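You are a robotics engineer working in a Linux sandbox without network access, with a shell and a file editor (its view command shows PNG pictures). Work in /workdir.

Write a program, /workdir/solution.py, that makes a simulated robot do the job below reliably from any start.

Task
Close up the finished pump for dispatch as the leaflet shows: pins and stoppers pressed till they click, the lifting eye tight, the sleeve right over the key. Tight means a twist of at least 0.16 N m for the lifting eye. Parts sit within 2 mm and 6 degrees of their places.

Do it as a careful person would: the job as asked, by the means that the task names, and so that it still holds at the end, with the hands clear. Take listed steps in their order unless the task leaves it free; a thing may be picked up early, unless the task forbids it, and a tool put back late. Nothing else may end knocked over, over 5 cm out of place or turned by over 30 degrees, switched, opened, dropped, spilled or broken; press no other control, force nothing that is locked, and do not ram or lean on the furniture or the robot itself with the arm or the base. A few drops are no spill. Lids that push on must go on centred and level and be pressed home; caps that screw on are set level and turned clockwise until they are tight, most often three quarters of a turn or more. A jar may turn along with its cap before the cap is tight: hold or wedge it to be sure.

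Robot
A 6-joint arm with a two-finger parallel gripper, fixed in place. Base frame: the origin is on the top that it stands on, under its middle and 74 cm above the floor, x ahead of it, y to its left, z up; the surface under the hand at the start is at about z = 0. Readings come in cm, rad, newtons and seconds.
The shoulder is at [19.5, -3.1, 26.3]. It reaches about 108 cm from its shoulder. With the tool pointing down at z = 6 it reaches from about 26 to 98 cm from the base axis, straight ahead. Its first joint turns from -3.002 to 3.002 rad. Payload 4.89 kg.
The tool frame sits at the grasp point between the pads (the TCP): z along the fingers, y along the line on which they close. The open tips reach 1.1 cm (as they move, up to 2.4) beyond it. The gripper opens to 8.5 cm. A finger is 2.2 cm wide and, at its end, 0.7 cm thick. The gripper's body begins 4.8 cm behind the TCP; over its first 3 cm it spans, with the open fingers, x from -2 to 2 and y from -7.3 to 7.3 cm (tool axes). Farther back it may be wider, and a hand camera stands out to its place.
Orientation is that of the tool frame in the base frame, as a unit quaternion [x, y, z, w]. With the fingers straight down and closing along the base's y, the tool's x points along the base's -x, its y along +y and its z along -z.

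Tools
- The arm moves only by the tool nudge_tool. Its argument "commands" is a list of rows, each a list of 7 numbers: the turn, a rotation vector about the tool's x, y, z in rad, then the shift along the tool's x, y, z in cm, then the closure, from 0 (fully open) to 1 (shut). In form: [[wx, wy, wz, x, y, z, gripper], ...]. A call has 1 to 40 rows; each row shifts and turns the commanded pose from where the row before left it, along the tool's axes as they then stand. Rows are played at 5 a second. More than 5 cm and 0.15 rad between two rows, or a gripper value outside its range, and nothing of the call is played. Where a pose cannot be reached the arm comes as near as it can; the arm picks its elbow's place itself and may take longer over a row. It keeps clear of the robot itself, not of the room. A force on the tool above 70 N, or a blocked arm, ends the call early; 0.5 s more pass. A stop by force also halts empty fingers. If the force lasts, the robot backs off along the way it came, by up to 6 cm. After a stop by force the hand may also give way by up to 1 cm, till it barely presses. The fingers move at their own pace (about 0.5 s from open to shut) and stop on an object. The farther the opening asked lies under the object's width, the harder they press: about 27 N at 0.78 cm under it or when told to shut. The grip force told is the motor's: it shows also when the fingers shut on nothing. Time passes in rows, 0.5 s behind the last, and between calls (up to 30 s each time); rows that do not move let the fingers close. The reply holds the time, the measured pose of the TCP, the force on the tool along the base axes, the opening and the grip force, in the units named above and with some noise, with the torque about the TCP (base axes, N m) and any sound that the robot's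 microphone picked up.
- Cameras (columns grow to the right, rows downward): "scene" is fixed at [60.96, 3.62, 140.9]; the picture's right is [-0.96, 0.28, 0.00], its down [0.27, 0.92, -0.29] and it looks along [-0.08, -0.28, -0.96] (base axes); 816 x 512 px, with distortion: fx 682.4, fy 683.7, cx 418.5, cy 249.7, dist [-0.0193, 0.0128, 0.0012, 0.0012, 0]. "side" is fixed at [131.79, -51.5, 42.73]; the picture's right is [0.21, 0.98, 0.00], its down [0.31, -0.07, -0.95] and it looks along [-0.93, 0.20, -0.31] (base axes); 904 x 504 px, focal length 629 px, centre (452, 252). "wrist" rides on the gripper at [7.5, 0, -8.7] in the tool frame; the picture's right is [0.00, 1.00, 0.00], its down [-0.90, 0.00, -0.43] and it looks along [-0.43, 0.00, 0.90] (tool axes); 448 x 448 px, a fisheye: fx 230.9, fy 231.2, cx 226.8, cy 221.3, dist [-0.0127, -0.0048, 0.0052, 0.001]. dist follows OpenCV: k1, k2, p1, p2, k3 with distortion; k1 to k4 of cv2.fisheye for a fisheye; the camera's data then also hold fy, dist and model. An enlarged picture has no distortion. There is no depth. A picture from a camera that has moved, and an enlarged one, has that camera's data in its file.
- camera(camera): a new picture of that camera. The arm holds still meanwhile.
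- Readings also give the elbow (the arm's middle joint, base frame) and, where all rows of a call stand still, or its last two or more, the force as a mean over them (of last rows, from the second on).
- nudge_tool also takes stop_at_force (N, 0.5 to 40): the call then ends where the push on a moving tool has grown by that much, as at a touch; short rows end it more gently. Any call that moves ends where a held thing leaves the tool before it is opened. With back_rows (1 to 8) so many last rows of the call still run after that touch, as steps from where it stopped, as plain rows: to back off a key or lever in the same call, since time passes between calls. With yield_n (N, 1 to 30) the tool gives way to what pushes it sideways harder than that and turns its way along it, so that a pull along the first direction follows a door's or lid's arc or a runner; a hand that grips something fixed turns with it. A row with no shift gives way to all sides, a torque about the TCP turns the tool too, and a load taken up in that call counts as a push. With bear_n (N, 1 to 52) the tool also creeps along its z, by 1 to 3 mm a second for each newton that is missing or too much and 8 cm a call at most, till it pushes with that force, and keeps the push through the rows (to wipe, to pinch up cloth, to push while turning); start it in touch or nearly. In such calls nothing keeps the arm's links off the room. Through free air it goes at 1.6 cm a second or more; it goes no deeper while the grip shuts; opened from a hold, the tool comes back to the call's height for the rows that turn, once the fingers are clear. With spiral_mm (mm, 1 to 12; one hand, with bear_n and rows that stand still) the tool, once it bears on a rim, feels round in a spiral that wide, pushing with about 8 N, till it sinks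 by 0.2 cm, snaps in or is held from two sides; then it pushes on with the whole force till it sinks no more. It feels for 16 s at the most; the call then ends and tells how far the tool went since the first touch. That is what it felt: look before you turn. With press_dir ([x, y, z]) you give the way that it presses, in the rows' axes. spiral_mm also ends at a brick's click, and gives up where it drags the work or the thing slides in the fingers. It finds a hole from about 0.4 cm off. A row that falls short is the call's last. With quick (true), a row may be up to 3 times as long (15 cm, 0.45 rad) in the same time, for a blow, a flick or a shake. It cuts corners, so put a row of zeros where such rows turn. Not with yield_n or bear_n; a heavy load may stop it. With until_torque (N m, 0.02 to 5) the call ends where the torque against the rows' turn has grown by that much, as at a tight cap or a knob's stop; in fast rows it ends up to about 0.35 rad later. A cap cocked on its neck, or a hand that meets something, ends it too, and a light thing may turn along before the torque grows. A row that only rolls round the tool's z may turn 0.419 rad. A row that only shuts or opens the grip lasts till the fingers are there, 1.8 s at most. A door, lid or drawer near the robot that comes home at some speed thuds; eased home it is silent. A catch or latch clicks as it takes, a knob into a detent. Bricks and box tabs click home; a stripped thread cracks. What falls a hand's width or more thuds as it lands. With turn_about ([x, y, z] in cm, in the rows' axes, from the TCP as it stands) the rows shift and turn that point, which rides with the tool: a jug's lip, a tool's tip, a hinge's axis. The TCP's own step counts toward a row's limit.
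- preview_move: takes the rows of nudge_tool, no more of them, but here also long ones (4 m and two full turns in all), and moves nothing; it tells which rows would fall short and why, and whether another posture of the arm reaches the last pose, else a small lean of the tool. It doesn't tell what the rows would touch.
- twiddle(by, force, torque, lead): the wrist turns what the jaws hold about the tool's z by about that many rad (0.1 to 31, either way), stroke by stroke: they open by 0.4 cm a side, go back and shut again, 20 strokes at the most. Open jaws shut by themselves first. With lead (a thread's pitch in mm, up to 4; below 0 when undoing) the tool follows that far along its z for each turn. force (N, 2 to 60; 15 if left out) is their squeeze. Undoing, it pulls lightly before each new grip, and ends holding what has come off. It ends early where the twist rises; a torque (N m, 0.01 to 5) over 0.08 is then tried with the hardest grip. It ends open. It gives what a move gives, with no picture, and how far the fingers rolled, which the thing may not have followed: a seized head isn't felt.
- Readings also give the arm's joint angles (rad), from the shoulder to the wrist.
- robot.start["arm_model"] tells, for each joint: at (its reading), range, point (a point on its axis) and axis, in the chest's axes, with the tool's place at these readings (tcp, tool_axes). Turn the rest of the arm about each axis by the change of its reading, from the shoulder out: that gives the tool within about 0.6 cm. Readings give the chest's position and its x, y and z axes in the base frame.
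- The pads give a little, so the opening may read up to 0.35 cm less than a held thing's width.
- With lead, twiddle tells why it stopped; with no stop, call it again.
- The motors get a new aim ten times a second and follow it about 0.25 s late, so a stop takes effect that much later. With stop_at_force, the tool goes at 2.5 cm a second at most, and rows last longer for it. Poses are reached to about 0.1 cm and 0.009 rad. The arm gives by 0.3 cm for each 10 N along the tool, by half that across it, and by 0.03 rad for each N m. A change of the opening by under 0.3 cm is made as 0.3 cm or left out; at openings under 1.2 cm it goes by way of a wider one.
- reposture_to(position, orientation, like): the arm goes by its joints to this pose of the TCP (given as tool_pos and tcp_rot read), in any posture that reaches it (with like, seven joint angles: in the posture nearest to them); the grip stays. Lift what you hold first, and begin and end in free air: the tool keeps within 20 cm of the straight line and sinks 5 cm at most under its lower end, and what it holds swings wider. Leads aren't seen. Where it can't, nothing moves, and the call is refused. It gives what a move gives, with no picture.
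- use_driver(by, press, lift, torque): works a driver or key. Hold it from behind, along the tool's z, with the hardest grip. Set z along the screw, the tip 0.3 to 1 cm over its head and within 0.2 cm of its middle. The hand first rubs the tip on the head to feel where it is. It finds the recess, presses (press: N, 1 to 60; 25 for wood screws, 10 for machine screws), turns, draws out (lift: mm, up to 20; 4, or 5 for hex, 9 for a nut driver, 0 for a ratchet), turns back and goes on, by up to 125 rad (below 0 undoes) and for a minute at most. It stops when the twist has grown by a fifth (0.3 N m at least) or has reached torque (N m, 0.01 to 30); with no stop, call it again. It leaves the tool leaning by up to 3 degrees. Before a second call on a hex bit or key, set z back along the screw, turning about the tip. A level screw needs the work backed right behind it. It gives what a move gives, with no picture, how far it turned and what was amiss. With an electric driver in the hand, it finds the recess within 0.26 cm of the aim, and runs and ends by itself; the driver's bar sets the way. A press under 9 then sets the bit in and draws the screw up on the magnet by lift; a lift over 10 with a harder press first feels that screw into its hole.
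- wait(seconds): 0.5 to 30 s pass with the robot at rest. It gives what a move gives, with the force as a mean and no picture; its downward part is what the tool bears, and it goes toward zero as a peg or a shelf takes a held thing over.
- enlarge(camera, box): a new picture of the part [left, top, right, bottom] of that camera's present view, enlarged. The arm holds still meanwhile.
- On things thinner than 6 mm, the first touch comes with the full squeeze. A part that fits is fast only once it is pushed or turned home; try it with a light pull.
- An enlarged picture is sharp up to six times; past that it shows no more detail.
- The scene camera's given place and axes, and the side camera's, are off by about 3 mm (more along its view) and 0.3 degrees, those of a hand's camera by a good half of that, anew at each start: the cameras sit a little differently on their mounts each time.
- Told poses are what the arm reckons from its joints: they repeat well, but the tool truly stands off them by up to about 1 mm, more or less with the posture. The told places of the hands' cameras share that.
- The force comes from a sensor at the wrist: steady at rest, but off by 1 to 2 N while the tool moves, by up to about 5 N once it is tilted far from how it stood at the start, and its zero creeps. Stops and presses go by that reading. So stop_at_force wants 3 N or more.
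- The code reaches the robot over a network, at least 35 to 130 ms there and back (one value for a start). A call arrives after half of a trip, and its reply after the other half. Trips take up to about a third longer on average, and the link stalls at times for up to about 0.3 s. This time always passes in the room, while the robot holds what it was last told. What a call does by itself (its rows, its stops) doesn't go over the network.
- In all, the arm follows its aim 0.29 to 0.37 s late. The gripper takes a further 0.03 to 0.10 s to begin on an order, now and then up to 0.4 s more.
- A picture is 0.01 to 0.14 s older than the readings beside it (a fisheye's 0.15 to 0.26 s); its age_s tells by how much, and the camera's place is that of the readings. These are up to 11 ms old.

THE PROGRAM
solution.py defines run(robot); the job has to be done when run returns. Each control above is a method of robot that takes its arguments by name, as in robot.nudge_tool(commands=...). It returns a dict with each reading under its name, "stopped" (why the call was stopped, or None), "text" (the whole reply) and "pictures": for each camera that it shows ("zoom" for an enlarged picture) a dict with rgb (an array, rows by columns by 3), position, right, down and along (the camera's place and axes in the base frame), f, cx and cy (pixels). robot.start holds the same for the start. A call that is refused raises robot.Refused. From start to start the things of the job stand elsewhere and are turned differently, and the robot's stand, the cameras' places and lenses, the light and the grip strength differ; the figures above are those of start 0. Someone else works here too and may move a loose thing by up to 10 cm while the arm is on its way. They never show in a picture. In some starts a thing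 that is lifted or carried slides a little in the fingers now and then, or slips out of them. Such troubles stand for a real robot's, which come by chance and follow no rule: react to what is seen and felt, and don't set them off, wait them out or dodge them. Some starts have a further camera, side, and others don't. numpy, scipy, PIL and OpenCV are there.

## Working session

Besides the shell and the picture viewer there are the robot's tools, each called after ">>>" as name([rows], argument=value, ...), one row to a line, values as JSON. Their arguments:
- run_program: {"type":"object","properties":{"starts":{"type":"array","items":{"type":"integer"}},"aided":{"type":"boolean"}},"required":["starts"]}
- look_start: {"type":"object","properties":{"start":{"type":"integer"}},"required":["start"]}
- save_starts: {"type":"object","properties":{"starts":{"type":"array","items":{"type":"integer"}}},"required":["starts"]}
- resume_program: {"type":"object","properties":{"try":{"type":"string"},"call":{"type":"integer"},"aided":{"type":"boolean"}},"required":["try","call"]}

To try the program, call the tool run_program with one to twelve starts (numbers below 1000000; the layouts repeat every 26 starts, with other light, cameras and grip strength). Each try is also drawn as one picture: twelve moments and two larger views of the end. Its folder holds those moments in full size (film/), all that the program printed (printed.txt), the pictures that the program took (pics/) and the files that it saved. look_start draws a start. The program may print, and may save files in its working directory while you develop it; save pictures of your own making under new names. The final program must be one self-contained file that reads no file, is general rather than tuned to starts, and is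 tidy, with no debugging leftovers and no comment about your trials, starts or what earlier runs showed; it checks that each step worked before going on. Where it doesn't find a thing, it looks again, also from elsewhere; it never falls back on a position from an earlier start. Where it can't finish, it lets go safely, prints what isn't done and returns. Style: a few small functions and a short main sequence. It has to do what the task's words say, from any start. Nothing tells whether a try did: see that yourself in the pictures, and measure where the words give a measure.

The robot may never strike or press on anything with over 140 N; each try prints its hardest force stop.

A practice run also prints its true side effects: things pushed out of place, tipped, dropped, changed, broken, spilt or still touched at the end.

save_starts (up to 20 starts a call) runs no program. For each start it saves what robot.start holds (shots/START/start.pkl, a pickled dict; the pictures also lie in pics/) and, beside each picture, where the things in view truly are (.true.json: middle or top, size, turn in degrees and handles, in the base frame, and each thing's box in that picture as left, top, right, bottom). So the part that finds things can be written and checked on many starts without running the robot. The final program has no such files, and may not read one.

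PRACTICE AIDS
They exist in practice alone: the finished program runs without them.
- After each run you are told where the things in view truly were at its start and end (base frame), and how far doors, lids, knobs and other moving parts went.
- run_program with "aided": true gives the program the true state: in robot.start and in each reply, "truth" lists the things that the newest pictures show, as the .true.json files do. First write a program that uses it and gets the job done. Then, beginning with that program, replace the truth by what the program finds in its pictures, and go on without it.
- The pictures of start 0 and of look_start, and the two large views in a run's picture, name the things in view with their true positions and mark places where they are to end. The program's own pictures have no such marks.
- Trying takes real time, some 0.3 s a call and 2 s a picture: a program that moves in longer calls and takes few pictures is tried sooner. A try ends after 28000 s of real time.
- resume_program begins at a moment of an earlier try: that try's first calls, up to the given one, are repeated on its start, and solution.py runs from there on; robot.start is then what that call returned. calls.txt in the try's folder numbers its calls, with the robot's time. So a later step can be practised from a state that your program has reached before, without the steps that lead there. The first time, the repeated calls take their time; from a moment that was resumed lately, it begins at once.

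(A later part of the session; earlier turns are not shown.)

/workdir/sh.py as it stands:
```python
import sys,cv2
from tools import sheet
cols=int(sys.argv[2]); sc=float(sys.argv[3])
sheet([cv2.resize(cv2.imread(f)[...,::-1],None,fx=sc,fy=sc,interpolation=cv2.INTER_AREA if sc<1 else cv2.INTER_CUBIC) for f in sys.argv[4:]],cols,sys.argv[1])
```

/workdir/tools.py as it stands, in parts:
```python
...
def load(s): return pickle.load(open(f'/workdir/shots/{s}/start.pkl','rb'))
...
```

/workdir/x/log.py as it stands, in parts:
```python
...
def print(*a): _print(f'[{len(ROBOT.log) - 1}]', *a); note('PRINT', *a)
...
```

```bash
cd /workdir && cat src/i_skills.py x/log.py
```

```text
# ---------------------------------------------------------------- handling the parts

def free_spots(bench, part):
    """A few places on the bench, within easy reach, with much room round them."""
    places = apply(bench.pump.pose, grid(WORK_AREA, 2)) * (1, 1, 0)
    hull = cv2.convexHull(np.float32(bench.ground))
    inside = np.array([cv2.pointPolygonTest(hull, (x, y), True) for x, y, _ in places])
    room = np.minimum(distances(bench.things(but=part), places + 0.3 * Z, 10), inside + part.shape.radius + 2)
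    merit = room - 0.25 * (abs(norm((places - SHOULDER)[:, :2], axis=1) - 60) - 12).clip(0)
    merit[(room < part.shape.radius + 1) | (inside < 0)] = -np.inf
    chosen = []
    while merit.max() > -np.inf and len(chosen) < 4:
        chosen.append(places[merit.argmax()])
        merit[norm(places - chosen[-1], axis=1) < 8] = -np.inf
    return chosen


def choose(bench, seat, shunned):
    """The part that is easiest to bring to this seat, and the plan for it."""
    goals = bench.pump.pose @ seat.pose @ spins(seat.fold)
    parts = [part for part in bench.loose if part.name == seat.name]
    options = [(part, direct_plan(part, goals, bench.things(but=part), shunned)) for part in parts]
    if not any(plan and plan.cost < 7 for _, plan in options):
        options += [(part, detour_plan(part, goals, bench.things(but=part), free_spots(bench, part), shunned))
                    for part in parts]
    options = [(part, plan) for part, plan in options if plan]
    if not options:
        raise Setback(f'no {seat.name} is to be had')
    return min(options, key=lambda option: option[1].cost)


def pick_up(arm, bench, part, plan):
    hold = plan.hold
    arm.grip(hold.wide)
    arm.travel(hover(part.pose @ plan.grip), bench.things())
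    picture = arm.hand_picture(part.centre, part.shape.radius + 1.2)
    score, seen = best_of([part], picture, 0.6, bench.things(but=part))
    note('hover', part.name, score, seen.centre - part.centre, thing=seen, tool=arm.pose, w=arm.opening)  #DEV
    if score < 0.8 * KINDS[part.name].sure:
        raise Setback(f'the {part.name} is not where it was')
    part.pose = seen.pose
    tool = part.pose @ plan.grip
    arm.settle(raised(tool, 0.8, 1))
    if arm.feel(tool, 5, 0.2) > 0.2:
        raise Setback(f'the fingers met something beside the {part.name}')
    arm.grip(hold.shut)
    note('gripped', arm.opening, hold.width, (inv(tool) @ arm.pose)[:3, 3])  #DEV
    if not is_holding(arm, hold):
        raise Setback(f'the fingers missed the {part.name}')
    arm.held = part.at(inv(arm.pose) @ part.pose)
    arm.held.pose[1, 3] = inv(plan.grip)[1, 3]
    if hold.soft:
        arm.held.shape = seal_shape(hold.width / 2, (arm.opening + 0.15) / hold.width)
        arm.held.pose = frame(unit(np.cross(Y, arm.held.pose[:3, 2])), arm.held.pose[:3, 2], arm.held.pose[:3, 3])
    bench.loose.remove(part)
    arm.move(raised(arm.pose, 3.5))


def is_holding(arm, hold):
    return hold.soft or abs(arm.opening - hold.width) < 0.4


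def let_go(arm, hold):
    """Opens the fingers and draws back; returns the part that was held."""
    part, arm.held = Thing(arm.held.name, SHAPES[arm.held.name], arm.pose @ arm.held.pose), None
    arm.grip(hold.wide)
    arm.move(raised(arm.pose, 1, 1.3), hover(arm.pose))
    return part


def lay_down(arm, bench, hold, lie):
    tool = lie @ inv(arm.held.pose)
    tool = raised(tool, max(0, 0.1 - pad_corners(tool, hold.gripped)[:, 2].min()))
    arm.travel(raised(tool, 3), bench.things())
    if not is_holding(arm, hold):
        raise Setback(f'the {arm.held.name} slipped out')
    arm.move(raised(tool, 1))
    arm.feel(tool, 4)
    bench.loose.append(let_go(arm, hold).at(lie))


def seat_in_view(bench, picture, place, screens):
    """The pump's pose as this picture shows it near the place."""
    slack = [0.1, 0.1, 0.1, 0.002, 0.002, 0.005]
    return align(bench.assembly(), [picture], pose(place), slack, 0.3, screens)[0] @ bench.pump.pose


def line_up(arm, bench, hold, goal):
    """Looks at the held part before its seat: corrects its pose in the hand and returns the seat's."""
    part = arm.held.at(arm.pose @ arm.held.pose)
    picture = arm.hand_picture((part.centre + goal[:3, 3]) / 2, part.shape.radius + 3)
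    pump_pose = seat_in_view(bench, picture, goal[:3, 3], [part])
    pads = arm.pose @ pose((tip_reach(hold.width) - 0.5) * Z)
    motion = align([part], [picture], pads, [0.2, 0.03, 0.1, 0.02, 0.1, 0.04], 0.35, bench.assembly())[0]
    part.pose = motion @ part.pose
    score = match(part, picture, bench.assembly())
    note('line', part.name, score, 'hand', (inv(pads) @ motion @ pads)[:3, 3], turn_between(pads, motion @ pads), 'pump', (pump_pose @ inv(bench.pump.pose) @ goal)[:3, 3] - goal[:3, 3], thing=part, pump=pump_pose, tool=arm.pose, w=arm.opening)  #DEV
    if not is_holding(arm, hold) or score < 0.3:
        raise Setback(f'the {part.name} slipped in the fingers')
    arm.held.pose = inv(arm.pose) @ part.pose
    return pump_pose @ inv(bench.pump.pose) @ goal


def set_in(arm, bench, hold, goal):
    """Brings the held part into its seat, as far as the fingers can take it."""
    kind = KINDS[arm.held.name]

    def tool_at(out):
        return goal @ pose(out * Z) @ inv(arm.held.pose)

    def is_in():
        note('in', (inv(goal) @ arm.pose @ arm.held.pose)[:3, 3], short, arm.force, bool(arm.stopped), arm.clicks)  #DEV
        return (inv(goal) @ arm.pose @ arm.held.pose)[2, 3] < max(kind.caught, short + 0.15)

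    for _ in range(3):
        arm.travel(tool_at(kind.entry + LOOKOUT), bench.things())
        goal = line_up(arm, bench, hold, goal)
        short = shortfall(arm.held.name, hold, inv(arm.held.pose))
        arm.settle(tool_at(kind.entry + 0.5))
        arm.feel(tool_at(short - GIVE * kind.push), max(4, kind.push))
        if kind.push and not is_in():
            arm.feel_round(-goal[:3, 2], kind.push)
        if is_in():
            return
        arm.move(tool_at(kind.entry + LOOKOUT))
    raise Setback(f'the {arm.held.name} does not go in')


def press(arm, bench, part):
    """Presses a pin or a stopper with the shut fingertips until it clicks."""
    top = apply(part.pose, part.shape.corners.max(0) * Z[None])[0]
    tools, _ = viewpoints(top, tip_reach(0), bench.things(), [0])
    costs = crowding(raised(tools, 0.1), hand_balls(0), bench.things())
    tool = tools[np.argmin(costs + 0.2 * norm(tools - arm.pose, axis=(1, 2)))]
    arm.grip(0)
    arm.travel(raised(tool, 3), [*bench.things(), part])
    arm.settle(raised(tool, 1.4))
    out = arm.feel(raised(tool, -1.2), 26) - 1.2
    note('press', out, arm.force, bool(arm.stopped), arm.clicks)  #DEV
    arm.move(raised(tool, 2), hover(tool))


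def screw_in(arm, bench, eye):
    """Turns the eye, half a turn at a time, until it is tight."""
    hold = KINDS['eye'].holds[0]
    picture = arm.hand_picture(eye.centre, eye.shape.radius + 1.5)
    score, eye = best_of(turned_about(eye), picture, 0.3, bench.assembly())
    note('eye', score, eye.pose[:3, 3], thing=eye, tool=arm.pose, w=arm.opening)  #DEV
    if score < 0.3:
        raise Setback('the eye does not stand in its hole')
    tools = np.array([tool for _, tool in grasps(eye, [hold]) if tool[2, 2] < -0.99])
    tool = tools[joints(tools)[:, 5].argmin()]
    arm.grip(5.2)
    arm.travel(raised(tool, 4), [*bench.things(), eye])
    for _ in range(24):
        arm.settle(tool)
        arm.grip(0)
        arm.send([(0, 0, PI / 39, 0, 0, 0)] * 39, bear_n=3, until_torque=0.25)
        arm.aim, tight = arm.pose, arm.stopped
        note('stroke', arm.pose[:3, 3], arm.opening, arm.force, arm.torque, arm.text[-200:] if tight else '')  #DEV
        tool = raised(tool, arm.pose[2, 3] - tool[2, 3])
        arm.grip(5.2)
        if tight:
            arm.move(hover(arm.pose))
            return
        arm.move(tool @ pose(turn=PI / 2 * Z))
    raise Setback('the eye does not get tight')


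def inspect(arm, bench, part):
    """Checks that the part sits where it belongs, and notes it as fitted."""
    picture = arm.hand_picture(part.centre, part.shape.radius + 2.5)
    pump_pose = seat_in_view(bench, picture, part.pose[:3, 3], [part])
    part.pose = pump_pose @ inv(bench.pump.pose) @ part.pose
    motion = align([part], [picture], part.pose, [0.1, 0.1, 0.1, 0.03, 0.03, 0.03], 0.3, bench.assembly())[0]
    seen = part.at(motion @ part.pose)
    score = match(seen, picture, bench.assembly())
    note('inspect', part.name, score, (inv(part.pose) @ seen.pose)[:3, 3], turn_between(part.pose, seen.pose), thing=seen, pump=pump_pose, tool=arm.pose, w=arm.opening)  #DEV
    bench.fitted.append(part.at(inv(pump_pose) @ part.pose))


def fill(arm, bench, seat):
    """Fills one seat, trying anew where something goes wrong."""
    shunned = []
    for _ in range(8):
        part, plan = choose(bench, seat, shunned)
        note('PLAN', seat.name, plan.cost, plan.seated, part.centre, 'tilts', np.degrees(np.arccos(-np.array([(part.pose @ plan.grip)[2, 2], (plan.goal @ plan.grip)[2, 2]]).clip(-1, 1))).round())  #DEV
        pick_up(arm, bench, part, plan)
        if not plan.seated:
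            lay_down(arm, bench, plan.hold, plan.goal)
            continue
        set_in(arm, bench, plan.hold, plan.goal)
        left = let_go(arm, plan.hold)
        part.pose = plan.goal
        if seat.name in ('pin', 'stopper'):
            press(arm, bench, part)
        if seat.name == 'eye':
            screw_in(arm, bench, left)
        return inspect(arm, bench, part)


def run(robot):
    arm = Arm(robot)
    bench = take_stock(arm)
    for seat in SEATS:
        fill(arm, bench, seat)
    stand_by(arm, bearing(bench.pump.centre) + 1, bench.things())


import pickle, time, traceback, base64
class Logged:
    def __init__(s, robot):
        s._r, s.start, s.Refused = robot, dict(robot.start), robot.Refused
        s.log = [('start', {}, s.pack(robot.start))] * (1 + (RESUME['call'] if 'RESUME' in globals() else 0))
    def pack(s, reply):
        out = {k: v for k, v in reply.items() if k != 'pictures'}; out['pictures'] = {}
        for k, p in (reply.get('pictures') or {}).items():
            out['pictures'][k] = {**{a: b for a, b in p.items() if a != 'rgb'}, 'png': cv2.imencode('.png', p['rgb'], [cv2.IMWRITE_PNG_COMPRESSION, 1])[1]}
        return out
    def __getattr__(s, name):
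        def call(**kw):
            reply = getattr(s._r, name)(**kw); s.log.append((name, kw, s.pack(reply))); return reply
        return call
NOTES, LINES = [], []
def note(*a, **k):
    NOTES.append((len(ROBOT.log) - 1, a, plain(k)))
    LINES.append(' '.join([f'[{len(ROBOT.log) - 1}]', *[str(np.round(x, 2) if isinstance(x, (float, np.ndarray)) else x) for x in a]]))
_print = print
def print(*a): _print(f'[{len(ROBOT.log) - 1}]', *a); note('PRINT', *a)
def plain(x):
    if isinstance(x, Thing):
        b = x.shape.blocks[0]
        return ('thing', x.name, x.pose.copy(), (b.half_x, b.half_y, b.at[1, 1]))
    if isinstance(x, (list, tuple)): return [plain(y) for y in x]
    if isinstance(x, dict): return {k: plain(v) for k, v in x.items()}
    return x.copy() if isinstance(x, np.ndarray) else x
def unplain(x):
    if isinstance(x, (list, tuple)) and len(x) >= 3 and isinstance(x[0], str) and x[0] == 'thing':
        shape = Shape(1, plain=[Block(x[3][0], x[3][1], 1, 0, 14)]) if x[1] == 'bin' else seal_shape(x[3][0], x[3][2]) if 'seal' in x[1] and len(x) > 3 else SHAPES.get(x[1])
        return Thing(x[1], shape, x[2])
    if isinstance(x, (list, tuple)): return [unplain(y) for y in x]
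    if isinstance(x, dict): return {k: unplain(v) for k, v in x.items()}
    return x
_fill, _take_stock, _run, ALL_SEATS = fill, take_stock, run, list(SEATS)
def fill(arm, bench, seat):
    lenses = {k: {**{a: b for a, b in p.items() if a != 'rgb'}, 'shape': p['rgb'].shape} for k, p in ROBOT.start['pictures'].items()}
    note('STATE', ALL_SEATS.index(seat), seat.name, round(time.process_time()), state=dict(arm={k: v for k, v in vars(arm).items() if k != 'robot'}, bench=vars(bench), lenses=lenses))
    if 'RESUME' in globals() and ALL_SEATS.index(seat) > RESUME['last']: raise KeyboardInterrupt
    return _fill(arm, bench, seat)
def take_stock(arm):
    if 'RESUME' not in globals(): return _take_stock(arm)
    state = unplain(RESUME['state']); vars(arm).update(state['arm']); bench = Bench(**state['bench'])
    if 'experiment' in globals(): experiment(arm, bench); raise KeyboardInterrupt
    return bench
def run(robot):
    global ROBOT
    np.set_printoptions(precision=3, suppress=True, linewidth=200)
    ROBOT = Logged(robot); t0 = time.process_time()
    if 'RESUME' in globals():
        ROBOT.start = dict(tool_pos=[0, 0, 0], tcp_rot=[0, 0, 0, 1], ft_force=[0] * 3, torque=[0] * 3, gripper_width=0, gripper_force=0, pictures={k: {**p, 'rgb': np.zeros(p['shape'])} for k, p in RESUME['state']['lenses'].items()})
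        del SEATS[:RESUME['seat']]
    try:
        _run(ROBOT)
    except KeyboardInterrupt: pass
    except Exception:
        print(traceback.format_exc()[-900:])
    finally:
        pickle.dump((ROBOT.log, NOTES), open('log.pkl', 'wb')); open('notes.txt', 'w').write('\n'.join(LINES) + '\n'); _print('calls', len(ROBOT.log), 'cpu', round(time.process_time() - t0))
```

```bash
cd /workdir && cat dev.py vw.py zs.py cl.py mk.py ed.py t8.py x/e4.py; ls runs; du -sh runs; df -h /workdir | tail -1
```

```text
"""offline helpers: loads the program's modules into one namespace"""
import glob,pickle,json,sys,time
_src=''.join(open(f).read() for f in sorted(glob.glob('/workdir/src/[a-w]_*.py')))
open('/tmp/prog.py','w').write(_src)
exec(compile(_src,'/tmp/prog.py','exec'))
from tools import load,truth,sheet
np.set_printoptions(precision=3,suppress=True,linewidth=170)
def campose(s): return frame(s['right'],s['along'],s['position'])
def undist(s):
    s=dict(s)
    if 'dist' in s:
        K=np.array([[s['f'],0,s['cx']-.5],[0,s['fy'],s['cy']-.5],[0,0,1]]); K2=K.copy(); K2[1,1]=s['f']
        s['rgb']=cv2.undistort(s['rgb'],K,np.array(s['dist']),None,K2)
    return s
def pic(s,mount=np.eye(4)): return Picture(undist(s),campose(s)@mount)
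def draw(p,things,screens=(),k=1,box=None):
    im=cv2.resize(p.rgb.astype(np.uint8),None,fx=k,fy=k,interpolation=cv2.INTER_CUBIC)
    for t in things:
        for m in p.project(outline([t],p,[s for s in screens if s is not t]).mean(1)):
            if np.all(np.abs(m)<5000): cv2.circle(im,tuple(int(v) for v in np.round((m*k-0.5)*16)),12,(0,255,0),-1,cv2.LINE_AA,4)
    if box is not None:
        c=(p.project(things[0].centre)*k).astype(int); im=cv2.getRectSubPix(im,(box,box),(float(c[0]),float(c[1])))
    return im
def label(im,t):
    im=np.ascontiguousarray(im); cv2.putText(im,str(t),(4,14),0,0.45,(255,0,255),1); return im
def thing(n,T): return Thing(n,SHAPES[n],T)
def xyyaw(T): return np.r_[T[:3,3],math.degrees(math.atan2(T[1,0],T[0,0]))]
def oldlog(r): return pickle.load(open(glob.glob(f'/workdir/runs/{int(r):03d}_*/log.pkl')[0],'rb'))
def getlog(r,s):
    L,N=pickle.load(open(f'/workdir/runs/{int(r):03d}_start{s}/log.pkl','rb')); return L,N
def shot_of(entry,key='zoom'):
    s=dict(entry[2]['pictures'][key]); s['rgb']=cv2.imdecode(s.pop('png'),1); return s
def tpose(r): return pose(r['tool_pos'],Rotation.from_quat(r['tcp_rot']).as_rotvec())
def unplain(x):
    if isinstance(x, (list, tuple)) and len(x) >= 3 and isinstance(x[0], str) and x[0] == 'thing':
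        shape = Shape(1, plain=[Block(x[3][0], x[3][1], 1, 0, 14)]) if x[1] == 'bin' else seal_shape(x[3][0], x[3][2]) if 'seal' in x[1] and len(x) > 3 else SHAPES.get(x[1])
        return Thing(x[1], shape, x[2])
    if isinstance(x, (list, tuple)): return [unplain(y) for y in x]
    if isinstance(x, dict): return {k: unplain(v) for k, v in x.items()}
    return x
def note(*a,**k): pass
"""vw.py RUN START 'tags or call numbers' [cols] [size] : overlays of the logged pictures -> v/a.png"""
from dev import *
def pictures(r,s):
    L,N=getlog(r,s); N=unplain(N); M=E=pose(); F=[]
    for i,a,k in N:
        if 'mount' in k: M,E=k['mount'],k['scene']
        if 'state' in k: M,E=k['state']['arm']['mount_error'],k['state']['arm']['scene_error']; F=k['state']['bench']['fitted']
        if 'pump' in k: k['fitted']=[f.at(k['pump']@f.pose) for f in F] if isinstance(k['pump'],np.ndarray) else []
        if 'thing' in k and L[i][0]=='enlarge':
            sh=shot_of(L[i]); wrist=L[i][1]['camera']=='wrist'
            p=Picture(sh,campose(sh)@M if wrist else E@campose(sh),[fingers(k['tool'],k['w'])] if 'tool' in k else [])
            yield i,a,k,p
if __name__=='__main__':
    want=sys.argv[3].split(','); size=int(sys.argv[5]) if len(sys.argv)>5 else 448; ims=[]
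    for s in sys.argv[2].split(','):
      for i,a,k,p in pictures(sys.argv[1],s):
        if any(w==str(i) or (not w.isdigit() and ' '.join(str(x) for x in a[:2]).startswith(w)) for w in want):
            T=[k['thing']]+([thing('pump',k['pump']),*k['fitted']] if 'pump' in k else []); kk=size/min(p.size)
            im=draw(p,T,T,k=kk); x=(im.shape[1]-size)//2; ims.append(label(im[:size,x:x+size],f'{s}:{i} {a[0]} {a[1] if isinstance(a[1],str) else ""} {[round(float(x),2) for x in a if isinstance(x,float)][:1]}'))
    sheet(ims,int(sys.argv[4]) if len(sys.argv)>4 else 4,'v/a.png')
"""zs.py RUN START [from to] [cols] [size]: the enlarged pictures of a run -> v/a.png"""
from dev import *
a=sys.argv; L,N=getlog(a[1],a[2]); lo,hi=(int(a[3]),int(a[4])) if len(a)>4 else (0,9999)
cols=int(a[5]) if len(a)>5 else 4; size=int(a[6]) if len(a)>6 else 350; ims=[]
for i,e in enumerate(L):
    if lo<=i<=hi and e[0]=='enlarge':
        im=shot_of(e)['rgb']; h=im.shape[0]; x=(im.shape[1]-h)//2
        ims.append(label(cv2.resize(im[:,x:x+h],(size,size),interpolation=cv2.INTER_AREA),i))
sheet(ims,cols,'v/a.png')
"""cl.py RUN START from to : the calls"""
from dev import *
L,N=getlog(sys.argv[1],sys.argv[2])
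for i in range(int(sys.argv[3]),min(len(L),int(sys.argv[4])+1)):
    n,kw,r=L[i]
    if n=='nudge_tool':
        ex=[l[:110] for l in r['text'].split('\n') if not l.startswith(('t:','tool_pos','tcp_rot','ft_force','mean force','torque','gripper_','joint','elbow','chest','stops so'))]
        print(i,f"t{r['t']:.0f}",len(kw['commands']),{k:v for k,v in kw.items() if k!='commands'},r['tool_pos'],'F',r['ft_force'],'M',r['torque'],'w',r['gripper_width'],r['gripper_force'],ex)
    else: print(i,n)
"""mk.py RUN START SEAT [LAST] [extra files]: builds a solution.py that resumes at that seat"""
import sys,pickle,base64,os
r,s,seat=map(int,sys.argv[1:4]); last=int(sys.argv[4]) if len(sys.argv)>4 else 99
L,N=pickle.load(open(f'/workdir/runs/{r:03d}_start{s}/log.pkl','rb'))
i,a,k=[n for n in N if n[1][0]=='STATE' and n[1][1]==seat][-1]
open('x/res.py','w').write(f"\n\nimport pickle, base64\nRESUME = pickle.loads(base64.b64decode({base64.b64encode(pickle.dumps(dict(call=i,seat=seat,last=last,state=k['state'])))!r}))\n")
os.system('./build.sh x/res.py '+' '.join(sys.argv[5:])+' x/log.py'); print(f'resume {r:03d}_start{s} call {i}')
def sub(f,a,b,n=1):
    f='/workdir/src/'+f if '/' not in f else f
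    s=open(f).read(); assert s.count(a)>=1,(f,a); open(f,'w').write(s.replace(a,b) if n==0 else s.replace(a,b,n))
def between(f,a,b,new):
    f='/workdir/src/'+f if '/' not in f else f
    s=open(f).read(); i=s.index(a); j=s.index(b,i+1) if b else len(s); open(f,'w').write(s[:i]+new+s[j:])
from dev import *
LAY=pickle.load(open('lay.pkl','rb'))
def tilt(T): return round(math.degrees(math.acos(np.clip(-T[2,2],-1,1))))
for s in eval(sys.argv[1]):
    A=[thing(*a) for a in LAY[s]]; pump=A[0]; t0=time.time(); line=[]; done=[]
    for seat in SEATS:
        goals=pump.pose@seat.pose@spins(seat.fold); C=[]
        cands=[p for p in A if p.name==seat.name and p not in done]
        for p in cands[:]:
            others=[STAND]+[t for t in A if t is not p]; pl=direct_plan(p,goals,others); C.append((pl.cost if pl else 1e3,p,pl,others))
        if not C: line.append(seat.name+' MISSING'); continue
        c,p,pl,others=min(C,key=lambda c:c[0]); r=norm(p.centre[:2]-SHOULDER[:2])
        if pl: line.append(f"{seat.name[0]}{seat.name.split()[-1][:2]} {c:.1f}({tilt(p.pose@pl.grip)},{tilt(pl.goal@pl.grip)})")
        else: line.append(f"{seat.name.upper()} NONE r{r:.0f} g{len(ranked_grasps(p,KINDS[p.name].holds,others,()))}")
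        p.pose=goals[0]; done.append(p)
    print(s,' '.join(line),f'{time.time()-t0:.0f}s',flush=True)


def say(arm, t):
    r = [e for e in ROBOT.log if e[0] == 'nudge_tool'][-1][2]; print(t, r['tool_pos'], r.get('mean force', r['ft_force']), r['torque'], r['gripper_width'], arm.stopped and arm.stopped[:60])
def experiment(arm, bench):
    part, plan = choose(bench, SEATS[0], [])
    pick_up(arm, bench, part, plan); say(arm, 'up')
    kind = KINDS['sleeve']; goal = plan.goal
    def tool_at(out): return goal @ pose(out * Z) @ inv(arm.held.pose)
    def where(t): say(arm, t); print('   ', (inv(goal) @ arm.pose @ arm.held.pose)[:3, 3], turn_between(goal, arm.pose @ arm.held.pose))
    arm.travel(tool_at(kind.entry + LOOKOUT), bench.things())
    goal = line_up(arm, bench, plan.hold, goal); print(goal)
    arm.settle(tool_at(kind.entry + 0.5)); where('before')
    arm.feel(tool_at(1.5), 8, 0.3); where('1.5')
    for out in (1.2, 1.0, 0.8, 0.6):
        arm.move(tool_at(out)); arm.send(np.zeros((3, 6))); where(out)
    arm.move(tool_at(1.5))
    for k in range(2):
        arm.send(np.zeros((15, 6)), bear_n=8, yield_n=2, press_dir=[*map(float, -goal[:3, 2] @ arm.pose[:3, :3])]); arm.aim = arm.pose; where('bear')
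    let_go(arm, plan.hold); arm.hand_picture(goal[:3, 3], 6)
003_start0
004_start0
005_start22
006_start7
007_start7
008_start7
009_start22
010_start22
011_start0
011_start10
012_start0
012_start1
012_start11
012_start15
012_start22
012_start24
012_start4
013_start7
014_start7
015_start7
016_start7
017_start7
018_start7
019_start7
020_start7
021_start7
569M	runs
/dev/vda        252G  2.2G   80G   3% /
```

View /workdir/start0/pics/000_scene.png

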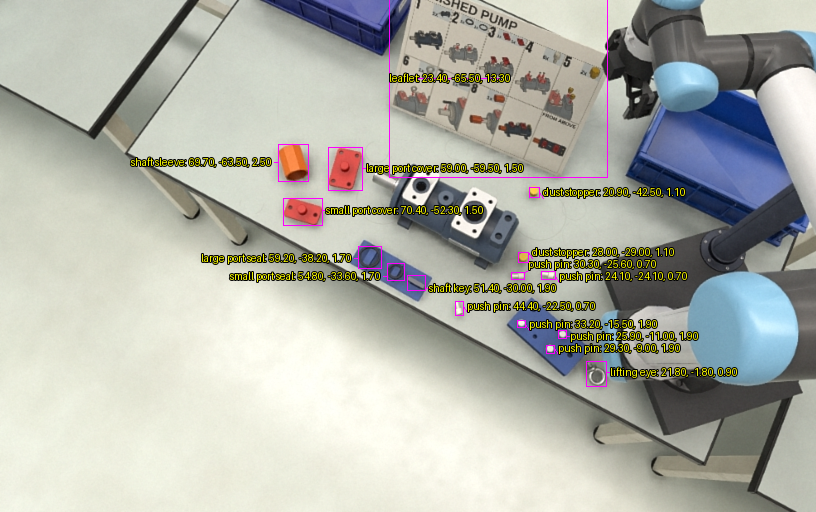

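```bash
cd /workdir && cat runs/020_start7/notes.txt | cut -c1-220
```

```text
[103] STATE 4 pin 1
[103] PLAN pin 0.45 True [ 80.23 -20.76   1.9 ] tilts [15. 15.]
[106] hover pin 0.88 [ 0.1  -0.05  0.  ]
[110] gripped 1.39 1.4 [-0.09  0.04  0.02]
[113] line pin 0.4 hand [-0.17  0.09  0.05] [-0.01  0.02  0.03] pump [ 0.08  0.01 -0.09]
[116] in [-0.03 -0.05  0.54] 0 [0.4 1.4 1.7] True 0
[116] in [-0.03 -0.05  0.54] 0 [0.4 1.4 1.7] True 0
[123] press 0.01 [ 0.  -0.5  2.3] True 1
[125] inspect pin 0.88 [-0.03 -0.08  0.07] [0.01 0.   0.  ]
[125] STATE 5 pin 3
[125] PLAN pin 0.33 True [ 84.01 -20.72   1.9 ] tilts [0. 0.]
[128] hover pin 0.9 [ 0.17 -0.02  0.  ]
[132] gripped 1.36 1.4 [0.04 0.01 0.01]
[135] line pin 0.46 hand [-0.03  0.08  0.01] [-0.    0.01 -0.01] pump [ 0.04 -0.03 -0.07]
[138] in [ 0.01 -0.07  0.53] 0 [0.8 0.2 1.4] True 1
[138] in [ 0.01 -0.07  0.53] 0 [0.8 0.2 1.4] True 1
[144] press -0.0 [ 0.1 -0.4  3.6] True 2
[146] inspect pin 0.8 [ 0.04 -0.04  0.06] [0.   0.02 0.  ]
[146] STATE 6 pin 4
[146] PLAN pin 4.11 True [ 68.89 -21.18   0.7 ] tilts [15. 75.]
[149] hover pin 0.36 [-0.18 -0.12  0.  ]
[153] gripped 1.36 1.4 [ 0.1  -0.07  0.04]
[156] line pin 0.56 hand [-0.29 -0.   -0.04] [-0.   -0.21 -0.01] pump [-0.04  0.03 -0.11]
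[159] in [-0.03 -0.    1.84] 0.26 [0.  2.6 3.5] True 2
[160] spiral e tool's z of: [2.967, -2.967]
the tool went since the first touch: [0.1, -0.52, -1.01]
chest position: [0.01, -0.0, 26.31]
chest axes: [[1.0, 0.0, 0.0], [0.0, 1.0, 0.0], [0.0, 0.0, 1.0]]
stopped in row 3: it sank and bears again, or is held from two sides; the commanded pose is now the measured one
[160] in [-0.54 -0.05  0.87] 0.26 [0.52 1.68 8.95] True 2
[167] press 0.62 [0.6 0.  1.7] True 2
[169] inspect pin 0.76 [-0.11  0.07  0.04] [-0.03 -0.03  0.  ]
[169] STATE 7 pin 6
[169] PLAN pin 4.7 True [79.75 -9.95  0.7 ] tilts [15. 75.]
[172] hover pin 0.58 [ 0.12 -0.02  0.  ]
[176] gripped 1.36 1.4 [ 0.01 -0.03  0.02]
[179] line pin 0.67 hand [-0.01  0.01 -0.06] [-0.   -0.08 -0.02] pump [ 0.08 -0.   -0.01]
[182] in [0.05 0.02 0.74] 0.79 [-1.5 -4.   6.1] False 2
[182] in [0.05 0.02 0.74] 0.79 [-1.5 -4.   6.1] False 2
[189] press 0.01 [ 0.5 -0.7  3. ] True 3
[191] inspect pin 0.8 [ 0.04 -0.02 -0.03] [-0.01 -0.01  0.  ]
[191] STATE 8 pin 7
[191] PLAN pin 2.2 True [77.45 -0.72  0.7 ] tilts [15. 75.]
[194] hover pin 0.57 [ 0.04 -0.06 -0.  ]
[198] gripped 1.36 1.4 [-0.06 -0.04 -0.13]
[201] line pin 0.77 hand [-0.14  0.03 -0.02] [-0.01  0.02 -0.01] pump [ 0.02 -0.11  0.09]
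[204] in [ 0.07 -0.04  0.45] 0.61 [1.5 5.3 4.7] False 3
[204] in [ 0.07 -0.04  0.45] 0.61 [1.5 5.3 4.7] False 3
[211] press 0.01 [ 0.5 -0.5  1.2] True 4
[213] inspect pin 0.86 [ 0.02 -0.02  0.02] [0.01 0.   0.  ]
[213] STATE 9 pin 7
[213] PLAN pin 6.44 False [ 63.51 -14.1    0.7 ] tilts [15.  0.]
[216] hover pin 0.67 [ 0.09 -0.03  0.  ]
[220] gripped 2.81 2.85 [0.1  0.03 0.07]
[226] PLAN pin 3.03 True [78.99 -6.55  0.7 ] tilts [15. 75.]
[229] hover pin 0.68 [-0.04  0.04  0.  ]
[233] gripped 1.39 1.4 [-0.04  0.    0.03]
[236] line pin 0.65 hand [-0.13  0.06  0.02] [-0.01  0.02  0.  ] pump [0.12 0.04 0.05]
[239] in [0.13 0.01 0.51] 0.63 [ 2.7 -2.2  3.4] False 4
[239] in [0.13 0.01 0.51] 0.63 [ 2.7 -2.2  3.4] False 4
[246] press 0.0 [ 0.  -1.1  3.2] True 5
[248] inspect pin 0.86 [ 0.03 -0.01  0.  ] [0. 0. 0.]
[248] STATE 10 stopper 11
[248] PLAN stopper 0.32 True [84.19 -0.36  1.1 ] tilts [0. 0.]
[251] hover stopper 0.89 [ 0.17 -0.    0.  ]
[255] gripped 2.0 1.96 [ 0.   0.  -0.1]
[258] line stopper 0.71 hand [-0.11  0.08  0.  ] [-0.01 -0.03 -0.01] pump [ 0.01  0.07 -0.04]
[261] in [ 0.09 -0.09  0.12] 0 [-0.7  0.   8.2] False 5
[261] in [ 0.09 -0.09  0.12] 0 [-0.7  0.   8.2] False 5
[268] press 0.04 [-0.1 -0.1  4.2] True 6
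[270] inspect stopper 0.91 [0.03 0.06 0.01] [-0.01 -0.02 -0.  ]
[270] STATE 11 stopper 12
[270] PLAN stopper 0.44 True [71.32  5.05  1.1 ] tilts [15. 15.]
[273] hover stopper 0.82 [ 0.07 -0.05 -0.  ]
[277] gripped 1.97 1.96 [0.05 0.02 0.05]
[280] line stopper 0.57 hand [ 0.1   0.04 -0.11] [ 0.    0.02 -0.02] pump [0.03 0.07 0.11]
[283] in [ 0.03 -0.05  0.12] 0.0 [-1.   0.1 10.4] False 6
[283] in [ 0.03 -0.05  0.12] 0.0 [-1.   0.1 10.4] False 6
[290] press 0.03 [ 0.2 -0.4  2.4] True 7
[292] inspect stopper 0.89 [-0.03  0.01  0.04] [ 0.01 -0.01  0.  ]
[292] STATE 12 eye 13
[292] PLAN eye 0.72 True [ 87.77 -18.68   3.55] tilts [0. 0.]
[295] hover eye 0.79 [ 0.16  0.02 -0.  ]
[299] gripped 0.87 0.88 [-0.03 -0.09 -0.04]
[302] line eye 0.67 hand [-0.    0.08 -0.01] [-0.03 -0.    0.02] pump [ 0.01 -0.02 -0.06]
[305] in [-0.05 -0.02  1.07] 0.8 [-0.5 -1.5  0.7] True 7
[308] eye 0.68 [55.73 -4.5  14.2 ]
[313] stroke [55.86 -4.55 18.82] 0.87 [ 7.1 -1.9  2.3] [0.07 0.11 0.03] 
[319] stroke [55.8  -4.54 18.79] 0.87 [ 3.3 -2.9  2.5] [ 0.13 -0.13  0.03] 
[325] stroke [55.75 -4.54 18.63] 0.87 [-0.2 -1.9  1.5] [ 0.17 -0.03  0.03] 
[331] stroke [55.86 -4.56 18.6 ] 0.87 [6.1 1.6 1.6] [ 0.09 -0.15  0.04] 
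[337] stroke [55.74 -4.55 18.55] 0.87 [ 0.  -0.9  1.1] [0.14 0.02 0.02] 
[343] stroke [55.87 -4.54 18.51] 0.87 [ 5.9 -2.   3. ] [0.13 0.08 0.03] 
[349] stroke [55.87 -4.57 18.35] 0.87 [2.8 1.8 2.4] [ 0.14 -0.17  0.03] 
[355] stroke [55.78 -4.54 18.28] 0.87 [-1.1 -0.2  3.6] [ 0.1  -0.05  0.02] 
[360] stroke [55.83 -4.55 18.2 ] 0.87 [ 3.9 -2.   2.8] [0.14 0.02 0.03] 
[366] stroke [55.82 -4.55 18.2 ] 0.87 [ 2.8 -2.2  2.7] [ 0.1  -0.2   0.02] 
[372] stroke [55.84 -4.53 18.1 ] 0.87 [ 4.  -1.4  2.4] [0.11 0.05 0.03] 
[378] stroke [55.86 -4.56 18.02] 0.87 [ 0.7 -0.9  1. ] [ 0.1   0.02 -0.24] ]
chest position: [0.01, -0.0, 26.31]
chest axes: [[1.0, 0.0, 0.0], [0.0, 1.0, 0.0], [0.0, 0.0, 1.0]]
stopped in row 38: the torque grew by the amount asked; the commanded pose is now the measured one
[381] inspect eye 0.68 [-0.    0.    0.02] [-0.01 -0.01  0.06]
[381] STATE 13 key 14
[381] PLAN key 0.53 True [ 57.33 -17.49   1.85] tilts [0. 0.]
[384] hover key 0.84 [ 0.14 -0.18  0.  ]
[388] gripped 0.99 1 [-0.08  0.07  0.06]
[391] line key 0.56 hand [0.02 0.07 0.02] [-0.01  0.02 -0.01] pump [-0.05  0.03  0.14]
[394] in [-0.01  0.02 -0.07] 0.04 [1.  2.5 5.7] False 7
[394] in [-0.01  0.02 -0.07] 0.04 [1.  2.5 5.7] False 7
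[397] inspect key 0.8 [-0.04  0.01 -0.05] [ 0.   -0.05  0.  ]
[397] STATE 14 sleeve 16
[397] PLAN sleeve 5.77 True [33.49  6.49  2.5 ] tilts [15. 47.]
[400] hover sleeve 0.88 [-0.02  0.11  0.  ]
[404] gripped 4.99 5 [ 0.02  0.01 -0.06]
[407] line sleeve 0.77 hand [-0.13  0.03  0.04] [ 0.01 -0.02 -0.01] pump [-0.02  0.05  0.03]
[411] in [-0.12 -0.04  0.49] 0 [ 0.   2.3 -2.5] True 7
[411] in [-0.12 -0.04  0.49] 0 [ 0.   2.3 -2.5] True 7
[414] inspect sleeve 0.16 [ 0.12 -0.14  0.02] [-0.    0.01 -0.01]
```

```bash
cd /workdir && ls v pics | head -60; ls runs/020_start7 runs/020_start7/film; cat runs/020_start7/printed.txt | tail -5
```

```text
pics:

v:
a.png
b.png
c.png
o1
o2
sc0.png
sc12.png
sc18.png
sc24.png
sc6.png
runs/020_start7:
calls.txt
film
film.png
log.pkl
notes.txt
pics
printed.txt
solution.py

runs/020_start7/film:
00_113s.png
01_136s.png
02_171s.png
03_204s.png
04_243s.png
05_310s.png
06_371s.png
07_459s.png
08_538s.png
09_632s.png
10_784s.png
11_894s.png
calls 416 cpu 16
```

```bash
cd /workdir && python - <<'E'
import pickle
d=pickle.load(open('leaf12.pkl','rb')); print(type(d), len(d) if hasattr(d,'__len__') else '')
E
ls runs/003_start0/pics | head -30; ls runs/004_start0/pics | head; ls v/o1 v/o2 | head -30
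```

```text
<class 'dict'> 7
000_scene.json
000_scene.png
000_side.json
000_side.png
000_wrist.json
000_wrist.png
001_zoom.json
001_zoom.png
000_scene.json
000_scene.png
000_side.json
000_side.png
000_wrist.json
000_wrist.png
001_zoom.json
001_zoom.png
002_zoom.json
002_zoom.png
v/o1
v/o2
```

```bash
cd /workdir && python sh.py v/a.png 4 0.5 runs/003_start0/pics/*zoom.png 2>&1 | tail -2; ls runs/003_start0/pics runs/004_start0/pics | tr '\n' ' '
```

```text
runs/003_start0/pics: 000_scene.json 000_scene.png 000_side.json 000_side.png 000_wrist.json 000_wrist.png 001_zoom.json 001_zoom.png  runs/004_start0/pics: 000_scene.json 000_scene.png 000_side.json 000_side.png 000_wrist.json 000_wrist.png 001_zoom.json 001_zoom.png 002_zoom.json 002_zoom.png 003_zoom.json 003_zoom.png 004_zoom.json 004_zoom.png 005_zoom.json 005_zoom.png 006_zoom.json 006_zoom.png 007_zoom.json 007_zoom.png 008_zoom.json 008_zoom.png 009_zoom.json 009_zoom.png 010_zoom.json 010_zoom.png 011_zoom.json 011_zoom.png 012_zoom.json 012_zoom.png 013_zoom.json 013_zoom.png 014_zoom.json 014_zoom.png 015_zoom.json 015_zoom.png 
```

View /workdir/runs/003_start0/pics/001_zoom.png

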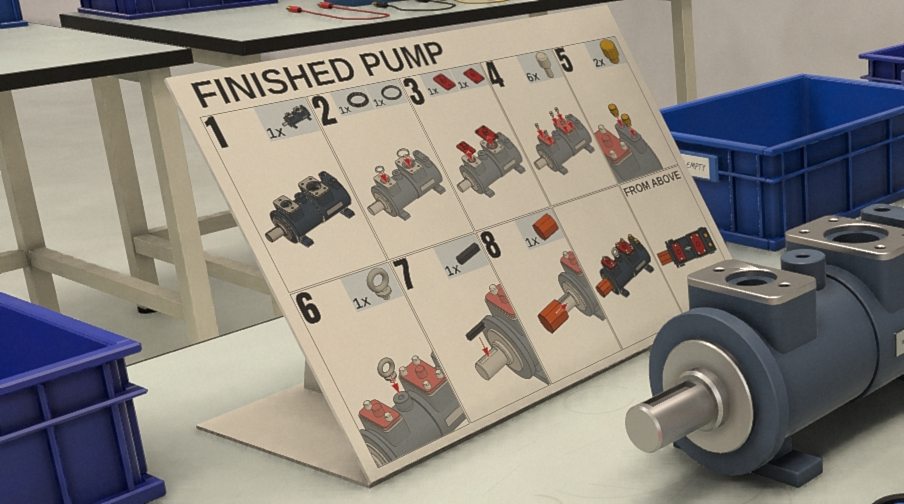

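```bash
cd /workdir && python sh.py v/a.png 4 0.45 runs/004_start0/pics/*zoom.png 2>&1 | tail -2
```

```text
(no output)
```

View /workdir/v/a.png

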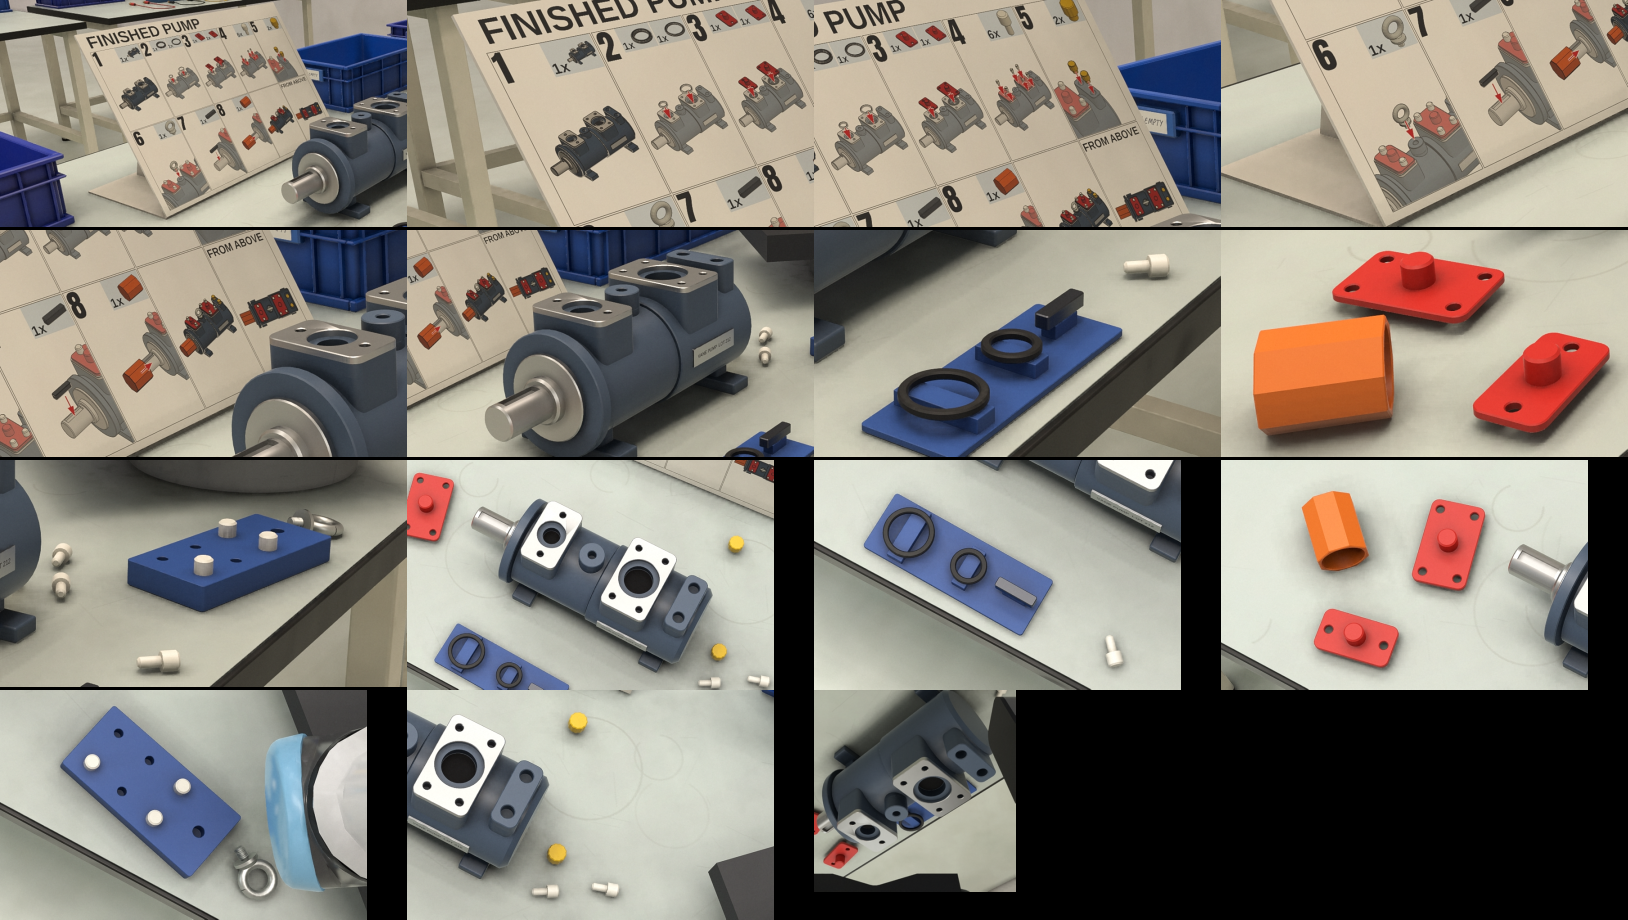

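```bash
cd /workdir && python - <<'E'
import cv2,numpy as np
a=cv2.imread('runs/004_start0/pics/008_zoom.png')[170:480,60:420]; a=cv2.resize(a,None,fx=2,fy=2,interpolation=cv2.INTER_CUBIC)
b=cv2.imread('runs/004_start0/pics/012_zoom.png')[40:270,150:350]; b=cv2.resize(b,(540,620),interpolation=cv2.INTER_CUBIC)
c=cv2.imread('runs/004_start0/pics/005_zoom.png')[40:380,230:720]; c=cv2.resize(c,(1260,874),interpolation=cv2.INTER_CUBIC)
cv2.imwrite('v/a.png',np.vstack([np.hstack([a,b]),c]))
E
python -c "
import json;d=json.load(open('/workdir/shots/7/pics/000_scene.true.json'));print(json.dumps(d)[:1500])"
```

```text
{"time_s": 0.0, "things": [{"name": "large port seal", "centre": [46.3, -15.4, 1.7], "size": [4.7, 4.7, 0.5], "yaw": -11.0, "tilt": 0, "foot_top_z": [1.4, 1.9], "box": [387, 204, 412, 228]}, {"name": "large port cover", "centre": [30.5, -13.1, 1.5], "size": [5.6, 9.2, 2.9], "yaw": 153.0, "tilt": 0, "foot_top_z": [0.0, 2.9], "box": [364, 124, 414, 157]}, {"name": "small port seal", "centre": [52.6, -16.6, 1.7], "size": [3.4, 3.4, 0.5], "yaw": -11.0, "tilt": 0, "foot_top_z": [1.4, 1.9], "box": [393, 240, 411, 257]}, {"name": "small port cover", "centre": [55.0, 11.5, 1.5], "size": [4.4, 7.8, 2.9], "yaw": -101.0, "tilt": 0, "foot_top_z": [0.0, 2.9], "box": [532, 201, 560, 241]}, {"name": "shaft key", "centre": [57.5, -17.6, 1.9], "size": [4.0, 1.0, 0.9], "yaw": -11.0, "tilt": 0, "foot_top_z": [1.4, 2.3], "box": [401, 263, 408, 285]}, {"name": "shaft sleeve", "centre": [33.4, 6.5, 2.5], "size": [6.3, 5.0, 5.0], "yaw": -98.0, "tilt": 0, "foot_top_z": [0.0, 5.0], "box": [470, 109, 506, 141]}, {"name": "push pin", "centre": [63.6, -14.1, 0.7], "size": [1.4, 1.4, 2.8], "yaw": 84.0, "tilt": 90, "foot_top_z": [-0.2, 1.5], "box": [428, 294, 437, 310]}, {"name": "push pin",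 "centre": [80.4, -20.8, 1.9], "size": [1.4, 1.4, 2.8], "yaw": 1.0, "tilt": 0, "foot_top_z": [0.5, 3.3], "box": [419, 398, 427, 407]}, {"name": "push pin", "centre": [84.2, -20.7, 1.9], "size": [1.4, 1.4, 2.8], "yaw": 1.0, "tilt": 0, "foot_top_z": [0.5, 3.3], "box": [425, 419, 434, 428]}, {"name": "push pin", "centre":
```

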